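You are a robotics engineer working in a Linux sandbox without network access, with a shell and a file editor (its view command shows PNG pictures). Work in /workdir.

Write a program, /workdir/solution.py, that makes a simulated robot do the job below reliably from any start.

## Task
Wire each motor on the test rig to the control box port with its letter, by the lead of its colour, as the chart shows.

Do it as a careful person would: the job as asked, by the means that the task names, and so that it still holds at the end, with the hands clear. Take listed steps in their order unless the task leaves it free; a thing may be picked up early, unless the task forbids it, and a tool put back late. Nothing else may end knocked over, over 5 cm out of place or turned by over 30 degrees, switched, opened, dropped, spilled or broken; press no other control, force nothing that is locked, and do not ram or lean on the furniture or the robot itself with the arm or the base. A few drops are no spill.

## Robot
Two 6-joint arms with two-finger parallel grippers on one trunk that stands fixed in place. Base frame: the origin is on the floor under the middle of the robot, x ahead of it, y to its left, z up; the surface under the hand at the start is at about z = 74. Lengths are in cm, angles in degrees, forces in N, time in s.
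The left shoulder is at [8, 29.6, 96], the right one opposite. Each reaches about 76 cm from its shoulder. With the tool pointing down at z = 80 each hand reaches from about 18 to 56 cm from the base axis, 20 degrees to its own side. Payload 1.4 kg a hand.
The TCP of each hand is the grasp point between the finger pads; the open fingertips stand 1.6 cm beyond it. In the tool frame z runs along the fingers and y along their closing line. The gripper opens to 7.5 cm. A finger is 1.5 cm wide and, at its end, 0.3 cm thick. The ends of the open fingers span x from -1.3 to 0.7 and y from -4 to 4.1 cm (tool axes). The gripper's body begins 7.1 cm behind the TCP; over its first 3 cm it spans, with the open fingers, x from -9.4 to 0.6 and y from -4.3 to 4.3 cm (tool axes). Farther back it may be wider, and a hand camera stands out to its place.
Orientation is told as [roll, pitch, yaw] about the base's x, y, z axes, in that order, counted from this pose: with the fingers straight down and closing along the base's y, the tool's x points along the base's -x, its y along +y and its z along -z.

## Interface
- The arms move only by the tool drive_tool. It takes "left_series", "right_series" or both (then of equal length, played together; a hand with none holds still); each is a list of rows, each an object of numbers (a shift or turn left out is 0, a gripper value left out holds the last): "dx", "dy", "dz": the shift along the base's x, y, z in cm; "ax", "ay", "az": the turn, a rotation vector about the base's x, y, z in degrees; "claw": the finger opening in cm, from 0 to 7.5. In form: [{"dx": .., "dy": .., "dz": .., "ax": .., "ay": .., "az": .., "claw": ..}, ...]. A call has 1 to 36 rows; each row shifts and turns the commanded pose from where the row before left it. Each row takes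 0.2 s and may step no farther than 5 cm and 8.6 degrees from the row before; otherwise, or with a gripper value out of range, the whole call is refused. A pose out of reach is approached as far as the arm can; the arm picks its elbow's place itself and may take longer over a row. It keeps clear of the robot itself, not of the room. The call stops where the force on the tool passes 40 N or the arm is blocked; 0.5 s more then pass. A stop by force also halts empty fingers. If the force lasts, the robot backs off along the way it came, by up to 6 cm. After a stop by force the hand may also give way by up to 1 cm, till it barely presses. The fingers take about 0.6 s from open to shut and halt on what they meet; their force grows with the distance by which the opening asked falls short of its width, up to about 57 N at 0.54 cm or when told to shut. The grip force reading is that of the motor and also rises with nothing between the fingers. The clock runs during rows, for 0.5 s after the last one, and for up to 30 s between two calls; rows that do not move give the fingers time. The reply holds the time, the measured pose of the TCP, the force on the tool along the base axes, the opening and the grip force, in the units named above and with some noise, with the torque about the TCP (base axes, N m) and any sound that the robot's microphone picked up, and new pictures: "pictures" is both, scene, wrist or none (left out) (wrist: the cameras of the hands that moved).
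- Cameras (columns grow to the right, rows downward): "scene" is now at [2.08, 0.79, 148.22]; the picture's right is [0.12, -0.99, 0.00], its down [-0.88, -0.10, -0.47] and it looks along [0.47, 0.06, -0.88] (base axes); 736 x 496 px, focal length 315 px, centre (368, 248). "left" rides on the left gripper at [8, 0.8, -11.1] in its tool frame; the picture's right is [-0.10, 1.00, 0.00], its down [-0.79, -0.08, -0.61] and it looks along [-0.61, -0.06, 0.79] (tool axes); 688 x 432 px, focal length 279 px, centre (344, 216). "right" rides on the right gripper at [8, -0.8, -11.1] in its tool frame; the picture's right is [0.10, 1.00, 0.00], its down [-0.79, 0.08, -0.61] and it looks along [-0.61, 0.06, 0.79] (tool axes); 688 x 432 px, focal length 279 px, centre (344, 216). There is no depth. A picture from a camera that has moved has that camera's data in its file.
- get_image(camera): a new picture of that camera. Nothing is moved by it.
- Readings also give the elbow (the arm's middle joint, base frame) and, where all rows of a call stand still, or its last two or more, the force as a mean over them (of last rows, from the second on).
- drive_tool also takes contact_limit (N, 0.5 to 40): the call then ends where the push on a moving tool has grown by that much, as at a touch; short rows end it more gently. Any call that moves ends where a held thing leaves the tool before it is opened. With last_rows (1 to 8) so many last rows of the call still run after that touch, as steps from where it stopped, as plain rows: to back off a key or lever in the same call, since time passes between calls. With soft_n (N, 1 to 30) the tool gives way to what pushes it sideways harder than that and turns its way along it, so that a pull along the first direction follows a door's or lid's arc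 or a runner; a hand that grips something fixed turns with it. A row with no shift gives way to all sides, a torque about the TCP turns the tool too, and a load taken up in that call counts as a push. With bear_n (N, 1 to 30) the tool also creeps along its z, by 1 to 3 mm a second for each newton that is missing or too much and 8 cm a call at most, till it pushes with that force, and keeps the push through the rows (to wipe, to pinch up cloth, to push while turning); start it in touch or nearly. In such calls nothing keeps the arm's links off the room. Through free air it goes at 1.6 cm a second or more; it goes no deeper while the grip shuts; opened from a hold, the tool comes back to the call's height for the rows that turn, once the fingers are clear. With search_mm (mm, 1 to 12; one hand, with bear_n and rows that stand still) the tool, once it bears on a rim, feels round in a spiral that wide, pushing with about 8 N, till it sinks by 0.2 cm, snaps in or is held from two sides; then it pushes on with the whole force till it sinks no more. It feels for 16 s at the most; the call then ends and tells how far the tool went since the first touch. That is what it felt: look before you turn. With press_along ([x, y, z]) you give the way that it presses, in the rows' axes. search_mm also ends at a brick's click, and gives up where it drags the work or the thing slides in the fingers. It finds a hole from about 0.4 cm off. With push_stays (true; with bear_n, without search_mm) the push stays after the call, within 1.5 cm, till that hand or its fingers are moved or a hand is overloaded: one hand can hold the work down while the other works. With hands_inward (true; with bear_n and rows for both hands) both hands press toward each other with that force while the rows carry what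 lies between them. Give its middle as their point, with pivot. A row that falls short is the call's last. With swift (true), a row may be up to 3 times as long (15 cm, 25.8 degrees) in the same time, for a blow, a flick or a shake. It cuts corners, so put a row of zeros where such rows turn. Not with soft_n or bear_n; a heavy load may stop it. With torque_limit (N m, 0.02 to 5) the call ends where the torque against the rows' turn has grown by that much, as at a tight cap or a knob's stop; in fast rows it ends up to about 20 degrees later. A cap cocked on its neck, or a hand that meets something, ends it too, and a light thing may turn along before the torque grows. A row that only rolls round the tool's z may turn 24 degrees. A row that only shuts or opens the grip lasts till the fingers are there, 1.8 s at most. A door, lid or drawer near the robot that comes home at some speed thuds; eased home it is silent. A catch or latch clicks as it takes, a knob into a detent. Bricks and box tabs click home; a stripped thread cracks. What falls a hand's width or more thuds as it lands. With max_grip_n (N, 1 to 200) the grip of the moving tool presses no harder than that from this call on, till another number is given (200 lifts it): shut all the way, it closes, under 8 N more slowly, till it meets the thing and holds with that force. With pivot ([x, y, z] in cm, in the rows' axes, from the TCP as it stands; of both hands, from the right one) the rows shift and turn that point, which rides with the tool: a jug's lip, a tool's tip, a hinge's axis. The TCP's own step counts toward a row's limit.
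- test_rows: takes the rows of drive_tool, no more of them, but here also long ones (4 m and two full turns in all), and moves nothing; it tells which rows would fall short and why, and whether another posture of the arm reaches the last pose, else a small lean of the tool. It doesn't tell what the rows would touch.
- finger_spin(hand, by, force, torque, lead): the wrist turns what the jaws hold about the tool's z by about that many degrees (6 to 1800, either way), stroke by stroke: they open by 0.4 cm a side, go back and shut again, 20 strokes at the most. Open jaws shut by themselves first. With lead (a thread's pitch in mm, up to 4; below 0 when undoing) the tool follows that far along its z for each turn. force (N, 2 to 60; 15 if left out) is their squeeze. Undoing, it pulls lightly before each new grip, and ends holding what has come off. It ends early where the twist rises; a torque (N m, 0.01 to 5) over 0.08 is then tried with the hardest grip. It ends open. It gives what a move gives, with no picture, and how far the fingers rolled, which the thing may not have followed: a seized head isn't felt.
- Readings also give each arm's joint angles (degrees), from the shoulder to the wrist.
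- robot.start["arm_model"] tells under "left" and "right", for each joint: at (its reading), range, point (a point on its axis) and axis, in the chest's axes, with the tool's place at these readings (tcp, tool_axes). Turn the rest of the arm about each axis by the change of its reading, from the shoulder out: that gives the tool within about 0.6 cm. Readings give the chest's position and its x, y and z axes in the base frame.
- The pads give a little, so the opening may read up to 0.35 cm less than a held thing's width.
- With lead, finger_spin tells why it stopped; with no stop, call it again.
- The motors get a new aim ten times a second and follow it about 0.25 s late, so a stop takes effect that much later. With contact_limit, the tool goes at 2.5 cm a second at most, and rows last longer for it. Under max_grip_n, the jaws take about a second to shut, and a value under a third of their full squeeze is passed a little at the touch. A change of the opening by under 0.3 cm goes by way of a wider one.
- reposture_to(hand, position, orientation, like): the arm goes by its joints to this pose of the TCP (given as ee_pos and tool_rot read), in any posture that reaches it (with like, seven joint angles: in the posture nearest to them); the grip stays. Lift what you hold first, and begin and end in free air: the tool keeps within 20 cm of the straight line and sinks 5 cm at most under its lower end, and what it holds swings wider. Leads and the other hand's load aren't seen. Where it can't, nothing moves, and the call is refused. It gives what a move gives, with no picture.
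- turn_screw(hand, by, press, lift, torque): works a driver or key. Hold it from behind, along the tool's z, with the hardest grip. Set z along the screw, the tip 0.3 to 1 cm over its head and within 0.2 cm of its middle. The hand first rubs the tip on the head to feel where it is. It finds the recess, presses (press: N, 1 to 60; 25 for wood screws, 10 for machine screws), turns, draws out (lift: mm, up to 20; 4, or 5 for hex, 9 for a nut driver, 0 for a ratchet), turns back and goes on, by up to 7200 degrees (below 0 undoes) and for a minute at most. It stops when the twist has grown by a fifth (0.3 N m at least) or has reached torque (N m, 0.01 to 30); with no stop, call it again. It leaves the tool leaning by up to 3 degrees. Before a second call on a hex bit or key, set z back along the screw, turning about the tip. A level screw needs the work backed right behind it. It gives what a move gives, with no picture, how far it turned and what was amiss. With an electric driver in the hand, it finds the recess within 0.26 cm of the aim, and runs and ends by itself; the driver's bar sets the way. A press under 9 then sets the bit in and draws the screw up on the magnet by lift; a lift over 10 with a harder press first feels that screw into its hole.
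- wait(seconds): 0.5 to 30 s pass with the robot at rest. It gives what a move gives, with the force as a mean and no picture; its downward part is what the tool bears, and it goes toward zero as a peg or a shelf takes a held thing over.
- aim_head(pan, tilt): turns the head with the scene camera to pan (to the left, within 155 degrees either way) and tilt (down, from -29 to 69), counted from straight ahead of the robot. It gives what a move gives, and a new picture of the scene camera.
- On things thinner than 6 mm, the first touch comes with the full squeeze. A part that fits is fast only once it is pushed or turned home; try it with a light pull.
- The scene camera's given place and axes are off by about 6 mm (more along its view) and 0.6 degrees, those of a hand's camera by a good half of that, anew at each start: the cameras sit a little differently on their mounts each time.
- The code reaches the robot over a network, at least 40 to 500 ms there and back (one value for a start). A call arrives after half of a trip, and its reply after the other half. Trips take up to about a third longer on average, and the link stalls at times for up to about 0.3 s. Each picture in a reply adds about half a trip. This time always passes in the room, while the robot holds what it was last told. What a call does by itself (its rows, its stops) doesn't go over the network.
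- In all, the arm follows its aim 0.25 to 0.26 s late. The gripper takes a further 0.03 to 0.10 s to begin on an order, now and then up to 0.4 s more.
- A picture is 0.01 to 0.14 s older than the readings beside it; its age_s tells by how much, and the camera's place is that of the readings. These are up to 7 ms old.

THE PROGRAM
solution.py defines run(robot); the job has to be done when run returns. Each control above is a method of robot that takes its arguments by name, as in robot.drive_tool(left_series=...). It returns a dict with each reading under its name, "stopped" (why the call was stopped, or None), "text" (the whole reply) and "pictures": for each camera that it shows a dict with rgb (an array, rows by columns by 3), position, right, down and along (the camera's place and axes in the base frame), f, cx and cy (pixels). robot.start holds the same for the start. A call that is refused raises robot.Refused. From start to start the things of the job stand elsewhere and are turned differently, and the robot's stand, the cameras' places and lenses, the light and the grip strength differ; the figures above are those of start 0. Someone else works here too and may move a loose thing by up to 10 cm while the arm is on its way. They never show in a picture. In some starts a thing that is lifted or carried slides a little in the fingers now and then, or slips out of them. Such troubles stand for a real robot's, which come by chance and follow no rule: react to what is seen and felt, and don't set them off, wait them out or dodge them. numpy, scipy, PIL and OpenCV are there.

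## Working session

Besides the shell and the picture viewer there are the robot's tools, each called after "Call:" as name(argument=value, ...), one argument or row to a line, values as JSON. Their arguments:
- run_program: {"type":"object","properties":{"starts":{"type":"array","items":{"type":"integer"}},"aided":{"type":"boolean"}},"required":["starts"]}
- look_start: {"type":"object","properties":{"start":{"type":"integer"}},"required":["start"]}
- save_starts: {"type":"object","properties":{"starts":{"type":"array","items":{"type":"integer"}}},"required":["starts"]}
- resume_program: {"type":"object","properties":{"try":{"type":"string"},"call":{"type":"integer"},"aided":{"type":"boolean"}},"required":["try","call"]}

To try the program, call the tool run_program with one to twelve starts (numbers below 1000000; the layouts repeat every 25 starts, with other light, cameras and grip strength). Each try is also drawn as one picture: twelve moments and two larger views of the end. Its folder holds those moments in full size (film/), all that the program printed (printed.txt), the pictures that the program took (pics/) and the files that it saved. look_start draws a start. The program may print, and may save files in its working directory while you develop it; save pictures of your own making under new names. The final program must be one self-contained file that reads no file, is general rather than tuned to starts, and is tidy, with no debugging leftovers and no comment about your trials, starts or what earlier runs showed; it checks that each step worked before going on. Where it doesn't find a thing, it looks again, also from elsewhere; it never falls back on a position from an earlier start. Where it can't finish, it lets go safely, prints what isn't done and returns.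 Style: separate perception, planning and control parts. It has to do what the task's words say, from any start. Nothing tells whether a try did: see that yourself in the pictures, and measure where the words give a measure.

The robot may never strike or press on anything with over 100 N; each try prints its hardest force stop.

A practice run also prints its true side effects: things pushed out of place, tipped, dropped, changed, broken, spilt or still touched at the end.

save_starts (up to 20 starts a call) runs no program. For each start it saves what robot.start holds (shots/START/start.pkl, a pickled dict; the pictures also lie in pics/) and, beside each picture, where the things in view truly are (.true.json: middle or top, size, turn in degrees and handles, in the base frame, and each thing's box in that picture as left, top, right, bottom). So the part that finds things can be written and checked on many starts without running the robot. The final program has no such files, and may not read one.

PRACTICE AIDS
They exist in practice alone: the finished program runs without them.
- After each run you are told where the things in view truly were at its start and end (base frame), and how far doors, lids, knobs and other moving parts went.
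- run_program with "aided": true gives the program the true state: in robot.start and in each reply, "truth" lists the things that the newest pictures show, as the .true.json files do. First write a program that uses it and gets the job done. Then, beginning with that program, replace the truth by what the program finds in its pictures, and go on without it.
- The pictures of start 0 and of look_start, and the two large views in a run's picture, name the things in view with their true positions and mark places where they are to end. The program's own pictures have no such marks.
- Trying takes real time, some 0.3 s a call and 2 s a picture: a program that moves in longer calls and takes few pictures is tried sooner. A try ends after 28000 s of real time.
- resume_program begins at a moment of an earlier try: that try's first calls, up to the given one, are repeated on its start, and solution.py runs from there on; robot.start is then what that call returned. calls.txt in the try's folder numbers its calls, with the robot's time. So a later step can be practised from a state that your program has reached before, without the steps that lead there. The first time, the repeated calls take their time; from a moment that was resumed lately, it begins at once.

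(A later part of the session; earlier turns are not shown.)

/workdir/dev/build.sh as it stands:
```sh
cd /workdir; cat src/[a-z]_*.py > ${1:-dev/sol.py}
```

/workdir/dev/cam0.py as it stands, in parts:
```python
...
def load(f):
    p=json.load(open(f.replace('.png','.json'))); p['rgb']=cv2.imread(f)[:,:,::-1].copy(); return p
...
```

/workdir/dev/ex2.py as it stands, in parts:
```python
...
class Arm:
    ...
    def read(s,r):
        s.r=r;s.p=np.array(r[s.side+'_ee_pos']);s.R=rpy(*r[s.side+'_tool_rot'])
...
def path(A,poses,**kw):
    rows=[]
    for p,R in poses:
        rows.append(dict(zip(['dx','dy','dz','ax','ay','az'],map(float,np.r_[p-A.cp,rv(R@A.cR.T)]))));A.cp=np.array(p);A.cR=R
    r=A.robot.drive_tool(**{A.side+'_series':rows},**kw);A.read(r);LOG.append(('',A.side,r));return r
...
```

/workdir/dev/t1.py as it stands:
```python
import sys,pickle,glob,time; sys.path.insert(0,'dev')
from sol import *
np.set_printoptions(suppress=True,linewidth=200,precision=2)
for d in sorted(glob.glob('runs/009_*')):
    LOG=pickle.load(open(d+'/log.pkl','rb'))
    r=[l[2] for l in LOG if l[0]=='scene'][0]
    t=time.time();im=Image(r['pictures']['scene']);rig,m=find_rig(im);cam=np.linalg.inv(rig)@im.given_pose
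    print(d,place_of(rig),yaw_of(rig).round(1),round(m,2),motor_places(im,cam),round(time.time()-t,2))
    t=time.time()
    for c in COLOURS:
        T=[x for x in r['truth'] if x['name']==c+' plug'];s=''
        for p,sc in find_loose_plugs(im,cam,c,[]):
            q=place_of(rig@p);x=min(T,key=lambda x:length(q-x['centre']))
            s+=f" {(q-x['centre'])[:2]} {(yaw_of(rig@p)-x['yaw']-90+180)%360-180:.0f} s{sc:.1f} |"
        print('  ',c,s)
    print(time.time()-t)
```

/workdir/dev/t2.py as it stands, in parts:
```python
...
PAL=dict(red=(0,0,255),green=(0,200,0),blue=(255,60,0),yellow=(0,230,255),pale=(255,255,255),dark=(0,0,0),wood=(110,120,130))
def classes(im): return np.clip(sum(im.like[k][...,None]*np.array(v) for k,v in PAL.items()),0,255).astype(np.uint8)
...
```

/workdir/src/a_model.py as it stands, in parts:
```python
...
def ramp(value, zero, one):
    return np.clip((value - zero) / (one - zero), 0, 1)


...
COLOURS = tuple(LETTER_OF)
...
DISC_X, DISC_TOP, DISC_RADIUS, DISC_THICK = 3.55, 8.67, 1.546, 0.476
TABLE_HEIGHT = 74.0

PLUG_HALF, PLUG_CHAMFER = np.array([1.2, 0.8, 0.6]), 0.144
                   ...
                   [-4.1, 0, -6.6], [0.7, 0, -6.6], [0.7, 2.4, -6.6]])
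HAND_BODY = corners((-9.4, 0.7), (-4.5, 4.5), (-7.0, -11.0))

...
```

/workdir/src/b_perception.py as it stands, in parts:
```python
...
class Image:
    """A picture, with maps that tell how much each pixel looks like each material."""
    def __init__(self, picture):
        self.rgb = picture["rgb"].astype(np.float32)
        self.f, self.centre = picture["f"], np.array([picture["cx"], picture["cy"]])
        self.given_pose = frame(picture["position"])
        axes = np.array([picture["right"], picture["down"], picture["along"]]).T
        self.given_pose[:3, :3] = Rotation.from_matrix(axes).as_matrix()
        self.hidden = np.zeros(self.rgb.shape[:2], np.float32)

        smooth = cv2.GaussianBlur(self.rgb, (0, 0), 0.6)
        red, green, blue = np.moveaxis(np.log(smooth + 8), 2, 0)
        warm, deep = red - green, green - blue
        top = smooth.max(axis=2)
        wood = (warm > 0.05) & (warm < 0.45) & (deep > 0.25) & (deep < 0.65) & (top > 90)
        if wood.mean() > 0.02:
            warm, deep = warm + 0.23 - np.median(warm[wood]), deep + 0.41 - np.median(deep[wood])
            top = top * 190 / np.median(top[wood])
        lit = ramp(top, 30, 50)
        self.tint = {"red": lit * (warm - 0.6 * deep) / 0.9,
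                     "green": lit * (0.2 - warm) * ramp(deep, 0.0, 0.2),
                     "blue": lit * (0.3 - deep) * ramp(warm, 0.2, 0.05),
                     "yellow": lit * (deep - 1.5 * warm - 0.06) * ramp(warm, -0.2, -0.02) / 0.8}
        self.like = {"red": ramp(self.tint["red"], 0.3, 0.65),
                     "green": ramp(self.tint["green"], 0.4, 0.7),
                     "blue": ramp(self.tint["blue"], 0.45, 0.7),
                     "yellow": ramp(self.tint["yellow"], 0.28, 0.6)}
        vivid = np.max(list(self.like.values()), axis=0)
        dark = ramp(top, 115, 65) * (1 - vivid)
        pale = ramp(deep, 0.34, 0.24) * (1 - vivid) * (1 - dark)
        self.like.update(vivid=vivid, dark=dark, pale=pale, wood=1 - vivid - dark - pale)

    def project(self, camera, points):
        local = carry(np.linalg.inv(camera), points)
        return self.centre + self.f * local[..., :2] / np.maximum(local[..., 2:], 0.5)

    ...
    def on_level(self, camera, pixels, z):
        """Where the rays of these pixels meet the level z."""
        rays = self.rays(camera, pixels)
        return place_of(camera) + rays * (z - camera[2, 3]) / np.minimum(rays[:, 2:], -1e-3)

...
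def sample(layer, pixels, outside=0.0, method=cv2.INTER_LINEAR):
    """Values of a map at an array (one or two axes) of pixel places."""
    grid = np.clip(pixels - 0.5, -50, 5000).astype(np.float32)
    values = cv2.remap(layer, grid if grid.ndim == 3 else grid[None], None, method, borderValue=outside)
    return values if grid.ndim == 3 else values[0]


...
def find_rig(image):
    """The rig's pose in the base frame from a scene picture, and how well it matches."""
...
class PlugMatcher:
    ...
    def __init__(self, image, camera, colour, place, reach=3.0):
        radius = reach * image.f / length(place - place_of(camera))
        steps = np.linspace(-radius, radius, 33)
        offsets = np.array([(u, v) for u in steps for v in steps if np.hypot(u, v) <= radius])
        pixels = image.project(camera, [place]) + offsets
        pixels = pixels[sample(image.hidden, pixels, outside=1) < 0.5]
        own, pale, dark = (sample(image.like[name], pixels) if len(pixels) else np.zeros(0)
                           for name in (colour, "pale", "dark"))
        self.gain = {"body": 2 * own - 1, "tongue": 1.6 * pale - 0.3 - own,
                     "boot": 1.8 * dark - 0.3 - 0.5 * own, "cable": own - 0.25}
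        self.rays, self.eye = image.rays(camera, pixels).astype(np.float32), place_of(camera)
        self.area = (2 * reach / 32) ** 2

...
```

View /workdir/v/a.png

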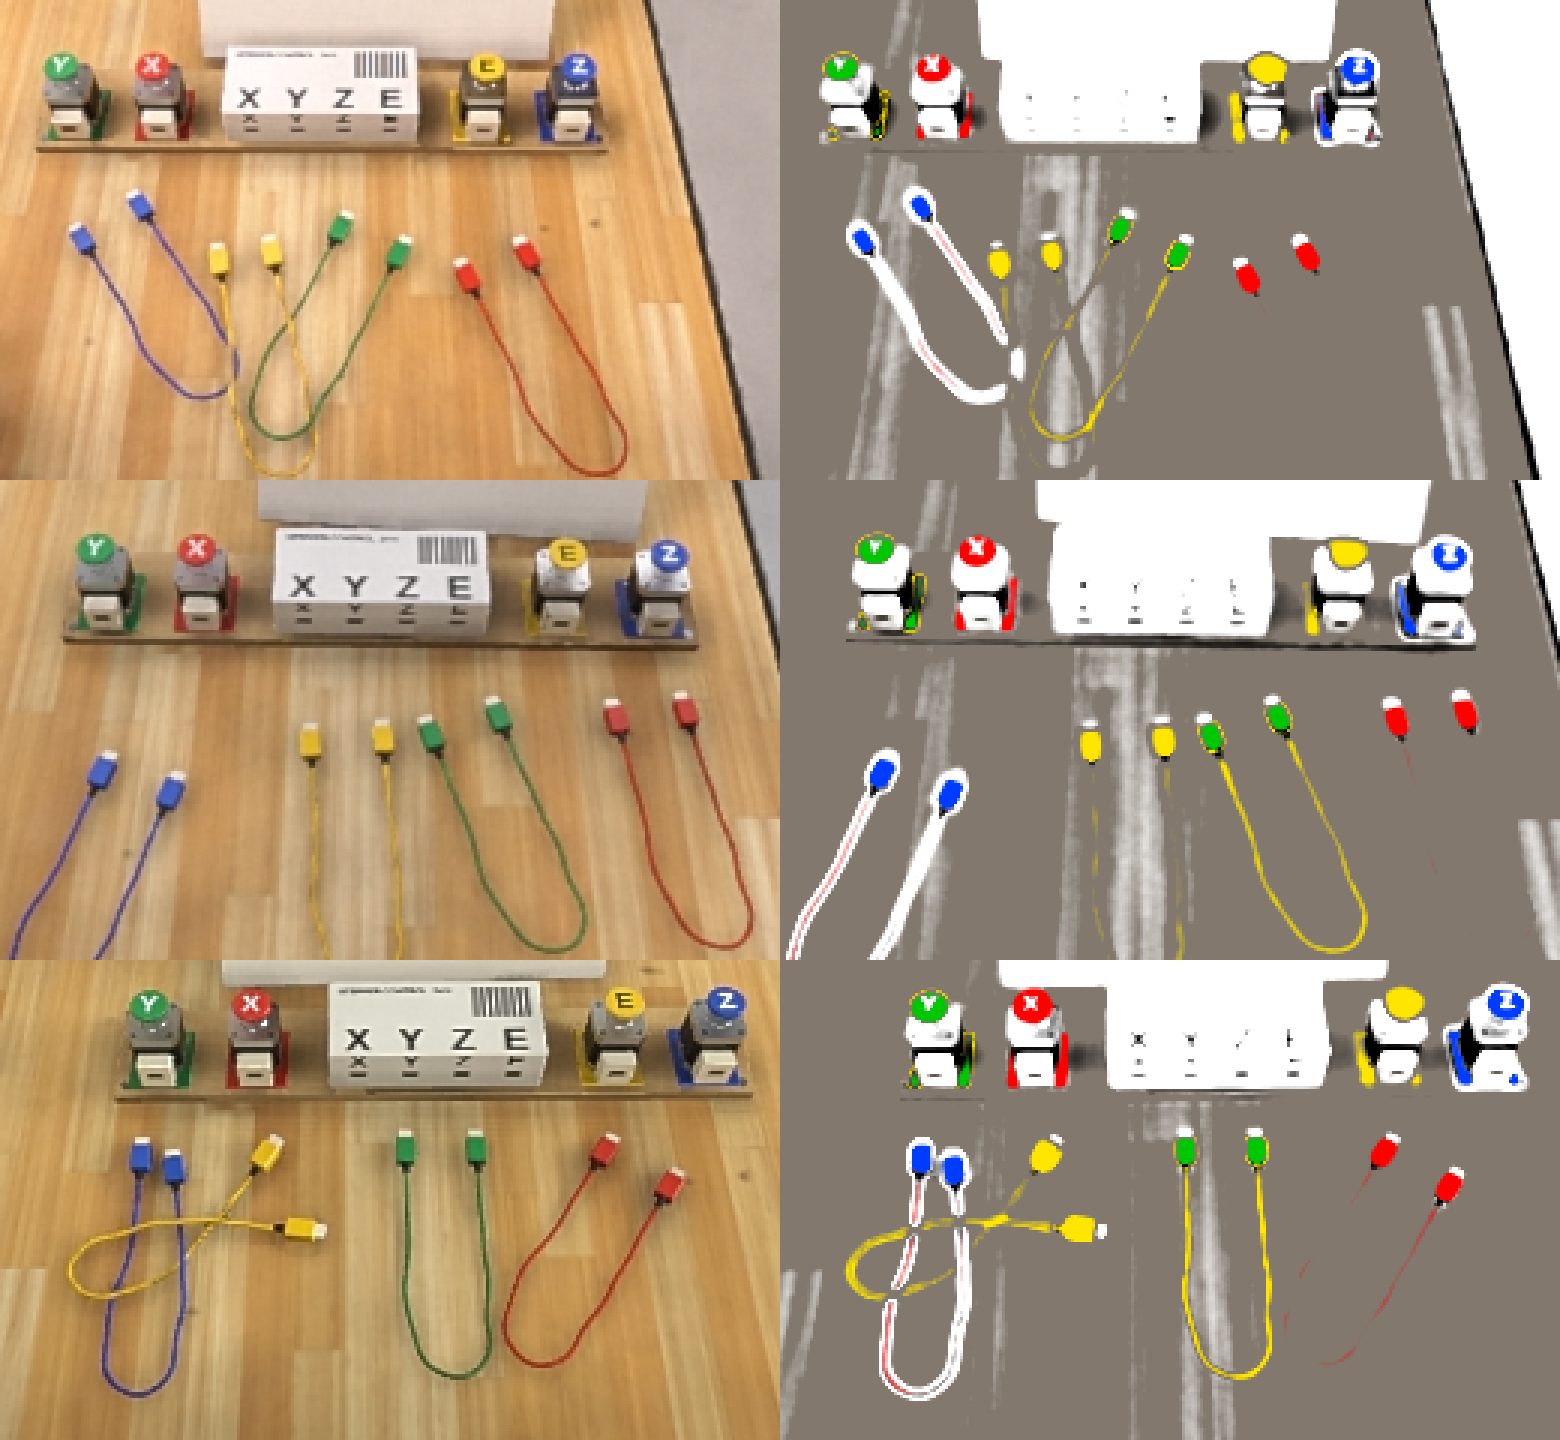

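View /workdir/v/b.png

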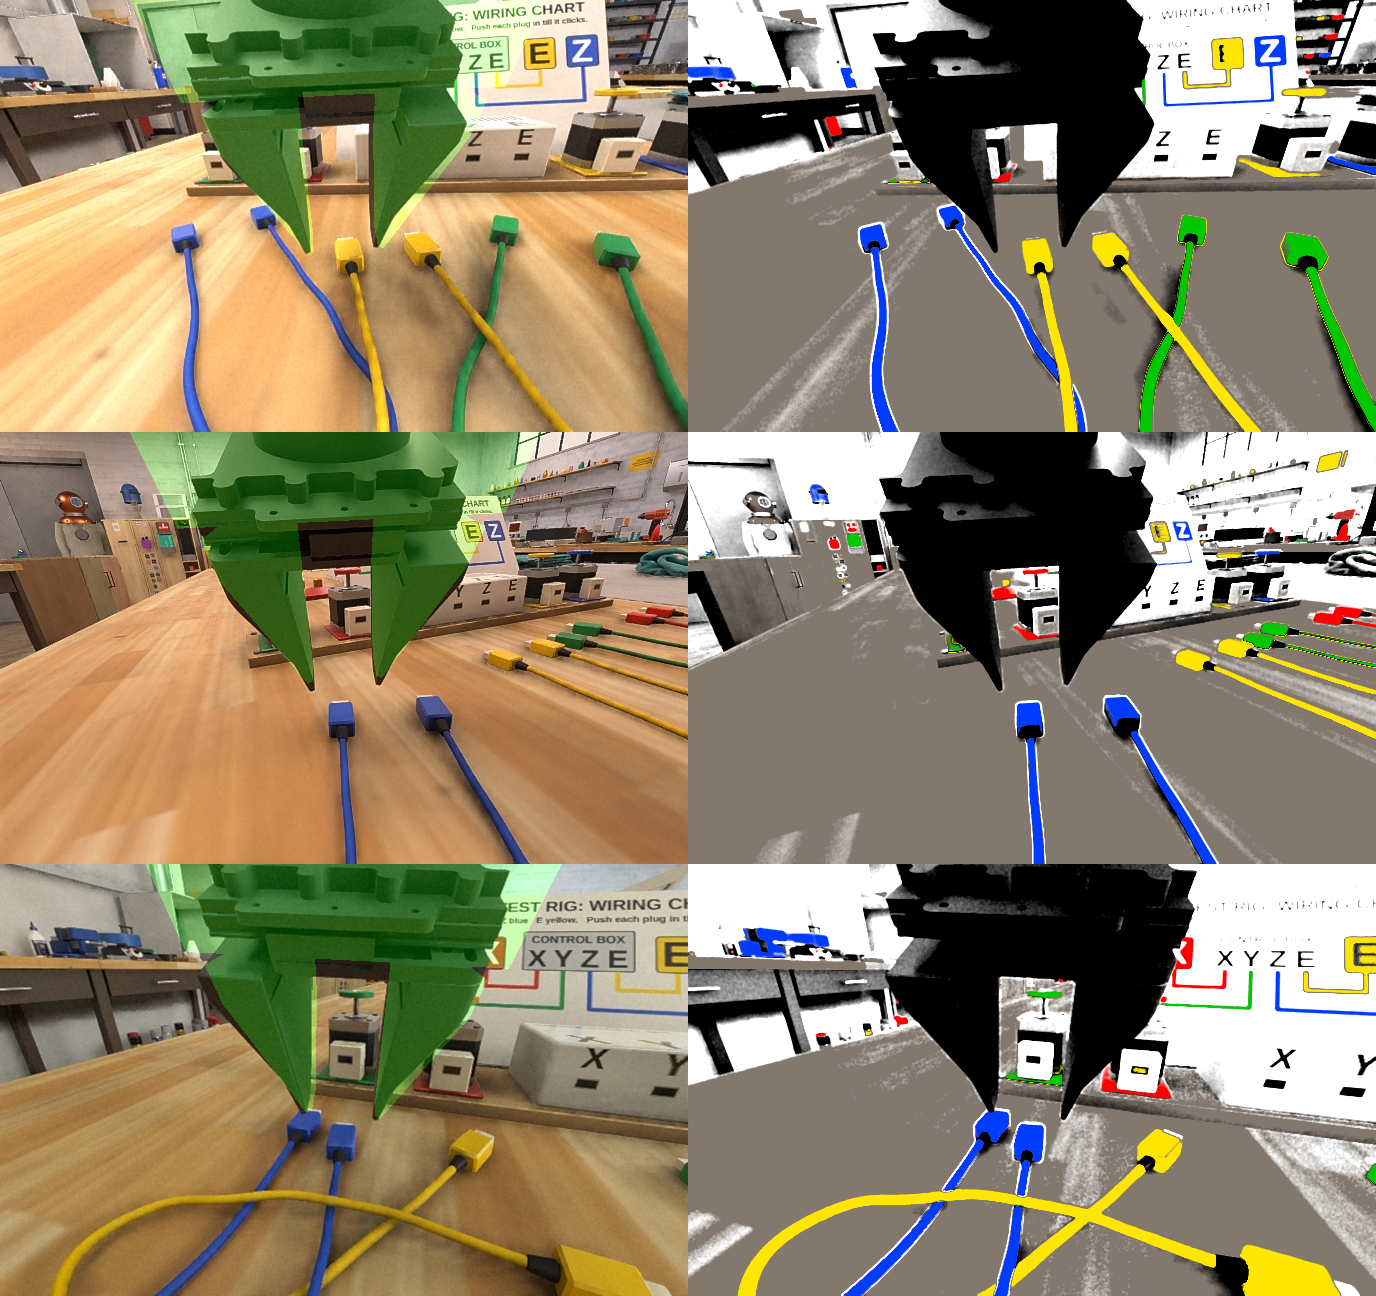

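```bash
cd /workdir; python - <<'EOF'
import re
s=open('src/b_perception.py').read()
a=s.index('        smooth = cv2.GaussianBlur(self.rgb');b=s.index('    def project(')
s=s[:a]+'''        smooth = self.balanced(cv2.GaussianBlur(self.rgb, (0, 0), 0.5))
        red, green, blue = cv2.split(smooth)
        warm, deep = np.log((red + 8) / (green + 8)), np.log((green + 8) / (blue + 8))
        top = np.maximum(np.maximum(red, green), blue)
        lit = ramp(top, 22, 40)
        greenish = (0.21 - warm) * ramp(deep, 0.15, 0.33) * ramp(red, 205, 175)
        self.tint = {"red": lit * (warm - 0.6 * deep) * ramp(deep, -0.1, 0.1) / 0.9,
                     "green": lit * greenish,
                     "blue": lit * (0.3 - deep) * ramp(red, 160, 130),
                     "yellow": lit * (deep - 1.5 * warm - 0.06) * ramp(greenish, 0.35, 0.15) / 0.8}
        self.like = {"red": ramp(self.tint["red"], 0.28, 0.6), "green": ramp(self.tint["green"], 0.25, 0.55),
                     "blue": ramp(self.tint["blue"], 0.36, 0.62), "yellow": ramp(self.tint["yellow"], 0.28, 0.6)}
        vivid = np.max(list(self.like.values()), axis=0)
        dark = ramp(top, 120, 65) * (1 - vivid)
        pale = ramp(deep, 0.32, 0.22) * (1 - vivid) * (1 - dark)
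        self.like.update(vivid=vivid, dark=dark, pale=pale, wood=1 - vivid - dark - pale,
                         bright=pale * ramp(np.minimum(red, blue), 115, 165))

    @staticmethod
    def balanced(rgb):
        """The picture with brightness and colour cast evened out on the table's wood."""
        few = rgb[::4, ::4].reshape(-1, 3)
        warm, deep = -np.diff(np.log(few + 8), axis=1).T
        wood = (warm > 0.05) & (warm < 0.45) & (deep > 0.25) & (deep < 0.65) & (few[:, 0] > 100)
        return rgb * np.float32(WOOD / np.median(few[wood], axis=0)) if wood.mean() > 0.02 else rgb

'''+s[b:]
s=s.replace('(colour, "pale", "dark")','(colour, "bright", "dark")').replace('''"tongue": 1.6 * pale - 0.3 - own''','''"tongue": 1.8 * pale - 0.2 - own''')
s=s.replace('''"boot": 1.8 * dark - 0.3 - 0.5 * own, "cable": own - 0.25}''','''"boot": 2.2 * dark - 0.3 - 0.3 * own, "cable": cable - 0.2}''')
s=s.replace('''        own, pale, dark = (sample(image.like[name], pixels) if len(pixels) else np.zeros(0)
                           for name in (colour, "bright", "dark"))
''','''        own, pale, dark, tint = (sample(layer, pixels) if len(pixels) else np.zeros(0) for layer in (
            image.like[colour], image.like["bright"], image.like["dark"], image.tint[colour]))
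        cable = ramp(tint, 0.08, 0.35)
''')
s+='''def find_cables(image, camera, colour):
    """Places on the table that a lead of this colour covers."""
    tint = image.tint[colour].astype(np.float32)
    ridge = tint - cv2.morphologyEx(tint, cv2.MORPH_OPEN, np.ones((7, 7)))
    _, labels, stats, _ = cv2.connectedComponentsWithStats(((ridge > 0.14) & (tint > 0.14)).astype(np.uint8))
    rows, columns = np.nonzero((labels > 0) & (stats[labels, cv2.CC_STAT_AREA] > 20))
    places = image.on_level(camera, np.c_[columns, rows] + 0.5, 0.4)
    return places[(places[:, 0] > -35) & (places[:, 0] < -1) & (abs(places[:, 1]) < 50), :2]


'''
open('src/b_perception.py','w').write(s)
s=open('src/a_model.py').read()
s=s.replace('(-7.0, -11.0)','(-5.9, -10.0)').replace('TABLE_HEIGHT = 74.0\n','TABLE_HEIGHT, WOOD = 74.0, (190, 148, 95)\n')
open('src/a_model.py','w').write(s)
EOF
cat > dev/t3.py <<'EOF'
import sys,pickle,glob,time; sys.path.insert(0,'dev')
from sol import *
from t2 import classes,PAL
out=[]
for d in sorted(glob.glob('runs/009_*')):
    LOG=pickle.load(open(d+'/log.pkl','rb'))
    r=[l[2] for l in LOG if l[0]=='scene'][0];im=Image(r['pictures']['scene']);rig,m=find_rig(im);cam=np.linalg.inv(rig)@im.given_pose
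    c=classes(im)
    for col in COLOURS:
        P=find_cables(im,cam,col);u=im.project(cam,np.c_[P,0*P[:,0]+.4]).astype(int);c[u[:,1],u[:,0]]=np.array(PAL[col])*.6
    out.append(cv2.resize(c[190:370,200:560],None,fx=2,fy=2,interpolation=cv2.INTER_NEAREST))
cv2.imwrite('v/a.png',np.vstack([np.hstack(out[i:i+2]) for i in(0,2,4)]))
EOF
sh dev/build.sh; python dev/t1.py; python dev/t3.py
```

```text
runs/009_start1 [47.71  3.61 73.07] 0.3 0.78 {'red': 15.5, 'green': 24.0, 'blue': -24.0, 'yellow': -15.5} 0.15
   red  [0.31 0.65] -2 s4.7 | [0.28 0.66] 2 s4.6 |
   green  [0.13 0.59] -1 s3.9 | [0.07 0.57] 0 s3.7 |
   blue  [-0.01  0.63] 1 s5.1 | [0.   0.67] -0 s4.5 |
   yellow  [0.01 0.61] -1 s3.8 | [0.24 0.62] -1 s3.7 |
0.0653231143951416
runs/009_start14 [53.82  1.98 73.74] -0.1 0.81 {'red': 15.5, 'green': 24.0, 'blue': -24.0, 'yellow': -15.5} 0.12
   red  [ 1.2  -0.97] -3 s4.9 | [ 1.21 -1.01] -2 s4.7 |
   green  [ 1.29 -0.98] -2 s4.0 | [ 1.26 -1.01] -0 s3.4 |
   blue  [ 1.22 -1.01] -1 s4.5 | [ 1.33 -0.96] 1 s4.3 |
   yellow  [ 1.33 -0.93] 2 s4.5 | [ 1.27 -0.89] -3 s4.2 | [-14.54   6.4 ] 40 s-1.7 |
0.06489825248718262
runs/009_start16 [53.66 -6.95 73.79] 0.6 0.85 {'red': 15.5, 'green': 24.0, 'blue': -24.0, 'yellow': -15.5} 0.1
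   red  [ 1.23 -0.11] 2 s4.4 | [ 1.27 -0.1 ] -3 s4.2 |
   green  [1.04 0.  ] -1 s3.9 | [ 1.04 -0.03] -1 s3.9 |
   blue  [0.8  0.06] 1 s5.3 | [0.85 0.11] 2 s4.9 |
   yellow  [ 1.01 -0.15] -179 s5.0 | [ 1.02 -0.04] -176 s4.6 | [-9.58 14.52] -114 s-0.8 | [-5.36  3.7 ] 3 s-1.3 | [1.07 2.46] 34 s-2.0 |
0.07476305961608887
runs/009_start2 [51.9  -2.32 72.21] -0.6 0.75 {'red': 15.5, 'green': 24.0, 'blue': -24.0, 'yellow': -15.5} 0.09
   red  [-1.15 -0.22] -2 s4.4 | [-1.31 -0.27] 0 s4.3 |
   green  [-0.99 -0.25] -3 s3.6 | [-0.84 -0.17] -4 s3.4 |
   blue  [-0.37  0.01] -0 s5.3 | [-0.52 -0.06] -0 s4.7 | [-18.33   7.85] 67 s0.5 |
   yellow  [-0.65 -0.14] -0 s3.5 | [-0.75 -0.12] -1 s3.2 |
0.0702519416809082
runs/009_start5 [52.19  3.11 74.11] -0.4 0.79 {'red': 15.5, 'green': 24.0, 'blue': -24.0, 'yellow': -15.5} 0.09
   red  [-0.51  0.14] -3 s4.3 | [-0.51  0.15] -1 s4.3 |
   green  [-0.42  0.16] -5 s3.0 | [-0.47  0.21] 1 s2.9 |
   blue  [-0.38  0.24] -1 s3.8 | [-0.51  0.17] -3 s3.6 |
   yellow  [-0.38  0.2 ] 2 s3.1 | [-0.38  0.24] 0 s3.0 |
0.059584617614746094
runs/009_start7 [ 52.55 -12.57  74.61] -0.9 0.74 {'red': 15.5, 'green': 24.0, 'blue': -24.0, 'yellow': -15.5} 0.1
   red  [-0.36 -0.47] -3 s4.5 | [-0.3 -0.5] -2 s4.3 |
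   green  [-0.27 -0.44] -0 s3.8 | [-0.09 -0.47] -3 s3.5 |
   blue  [ 0.4  -0.52] -1 s4.4 | [ 0.17 -0.34] 1 s4.1 |
   yellow  [ 0.12 -0.41] -2 s3.6 | [ 0.   -0.36] 0 s3.4 | [-12.57  -1.25] -17 s-1.1 | [-19.75  -3.01] 161 s-1.6 |
0.07210588455200195
```

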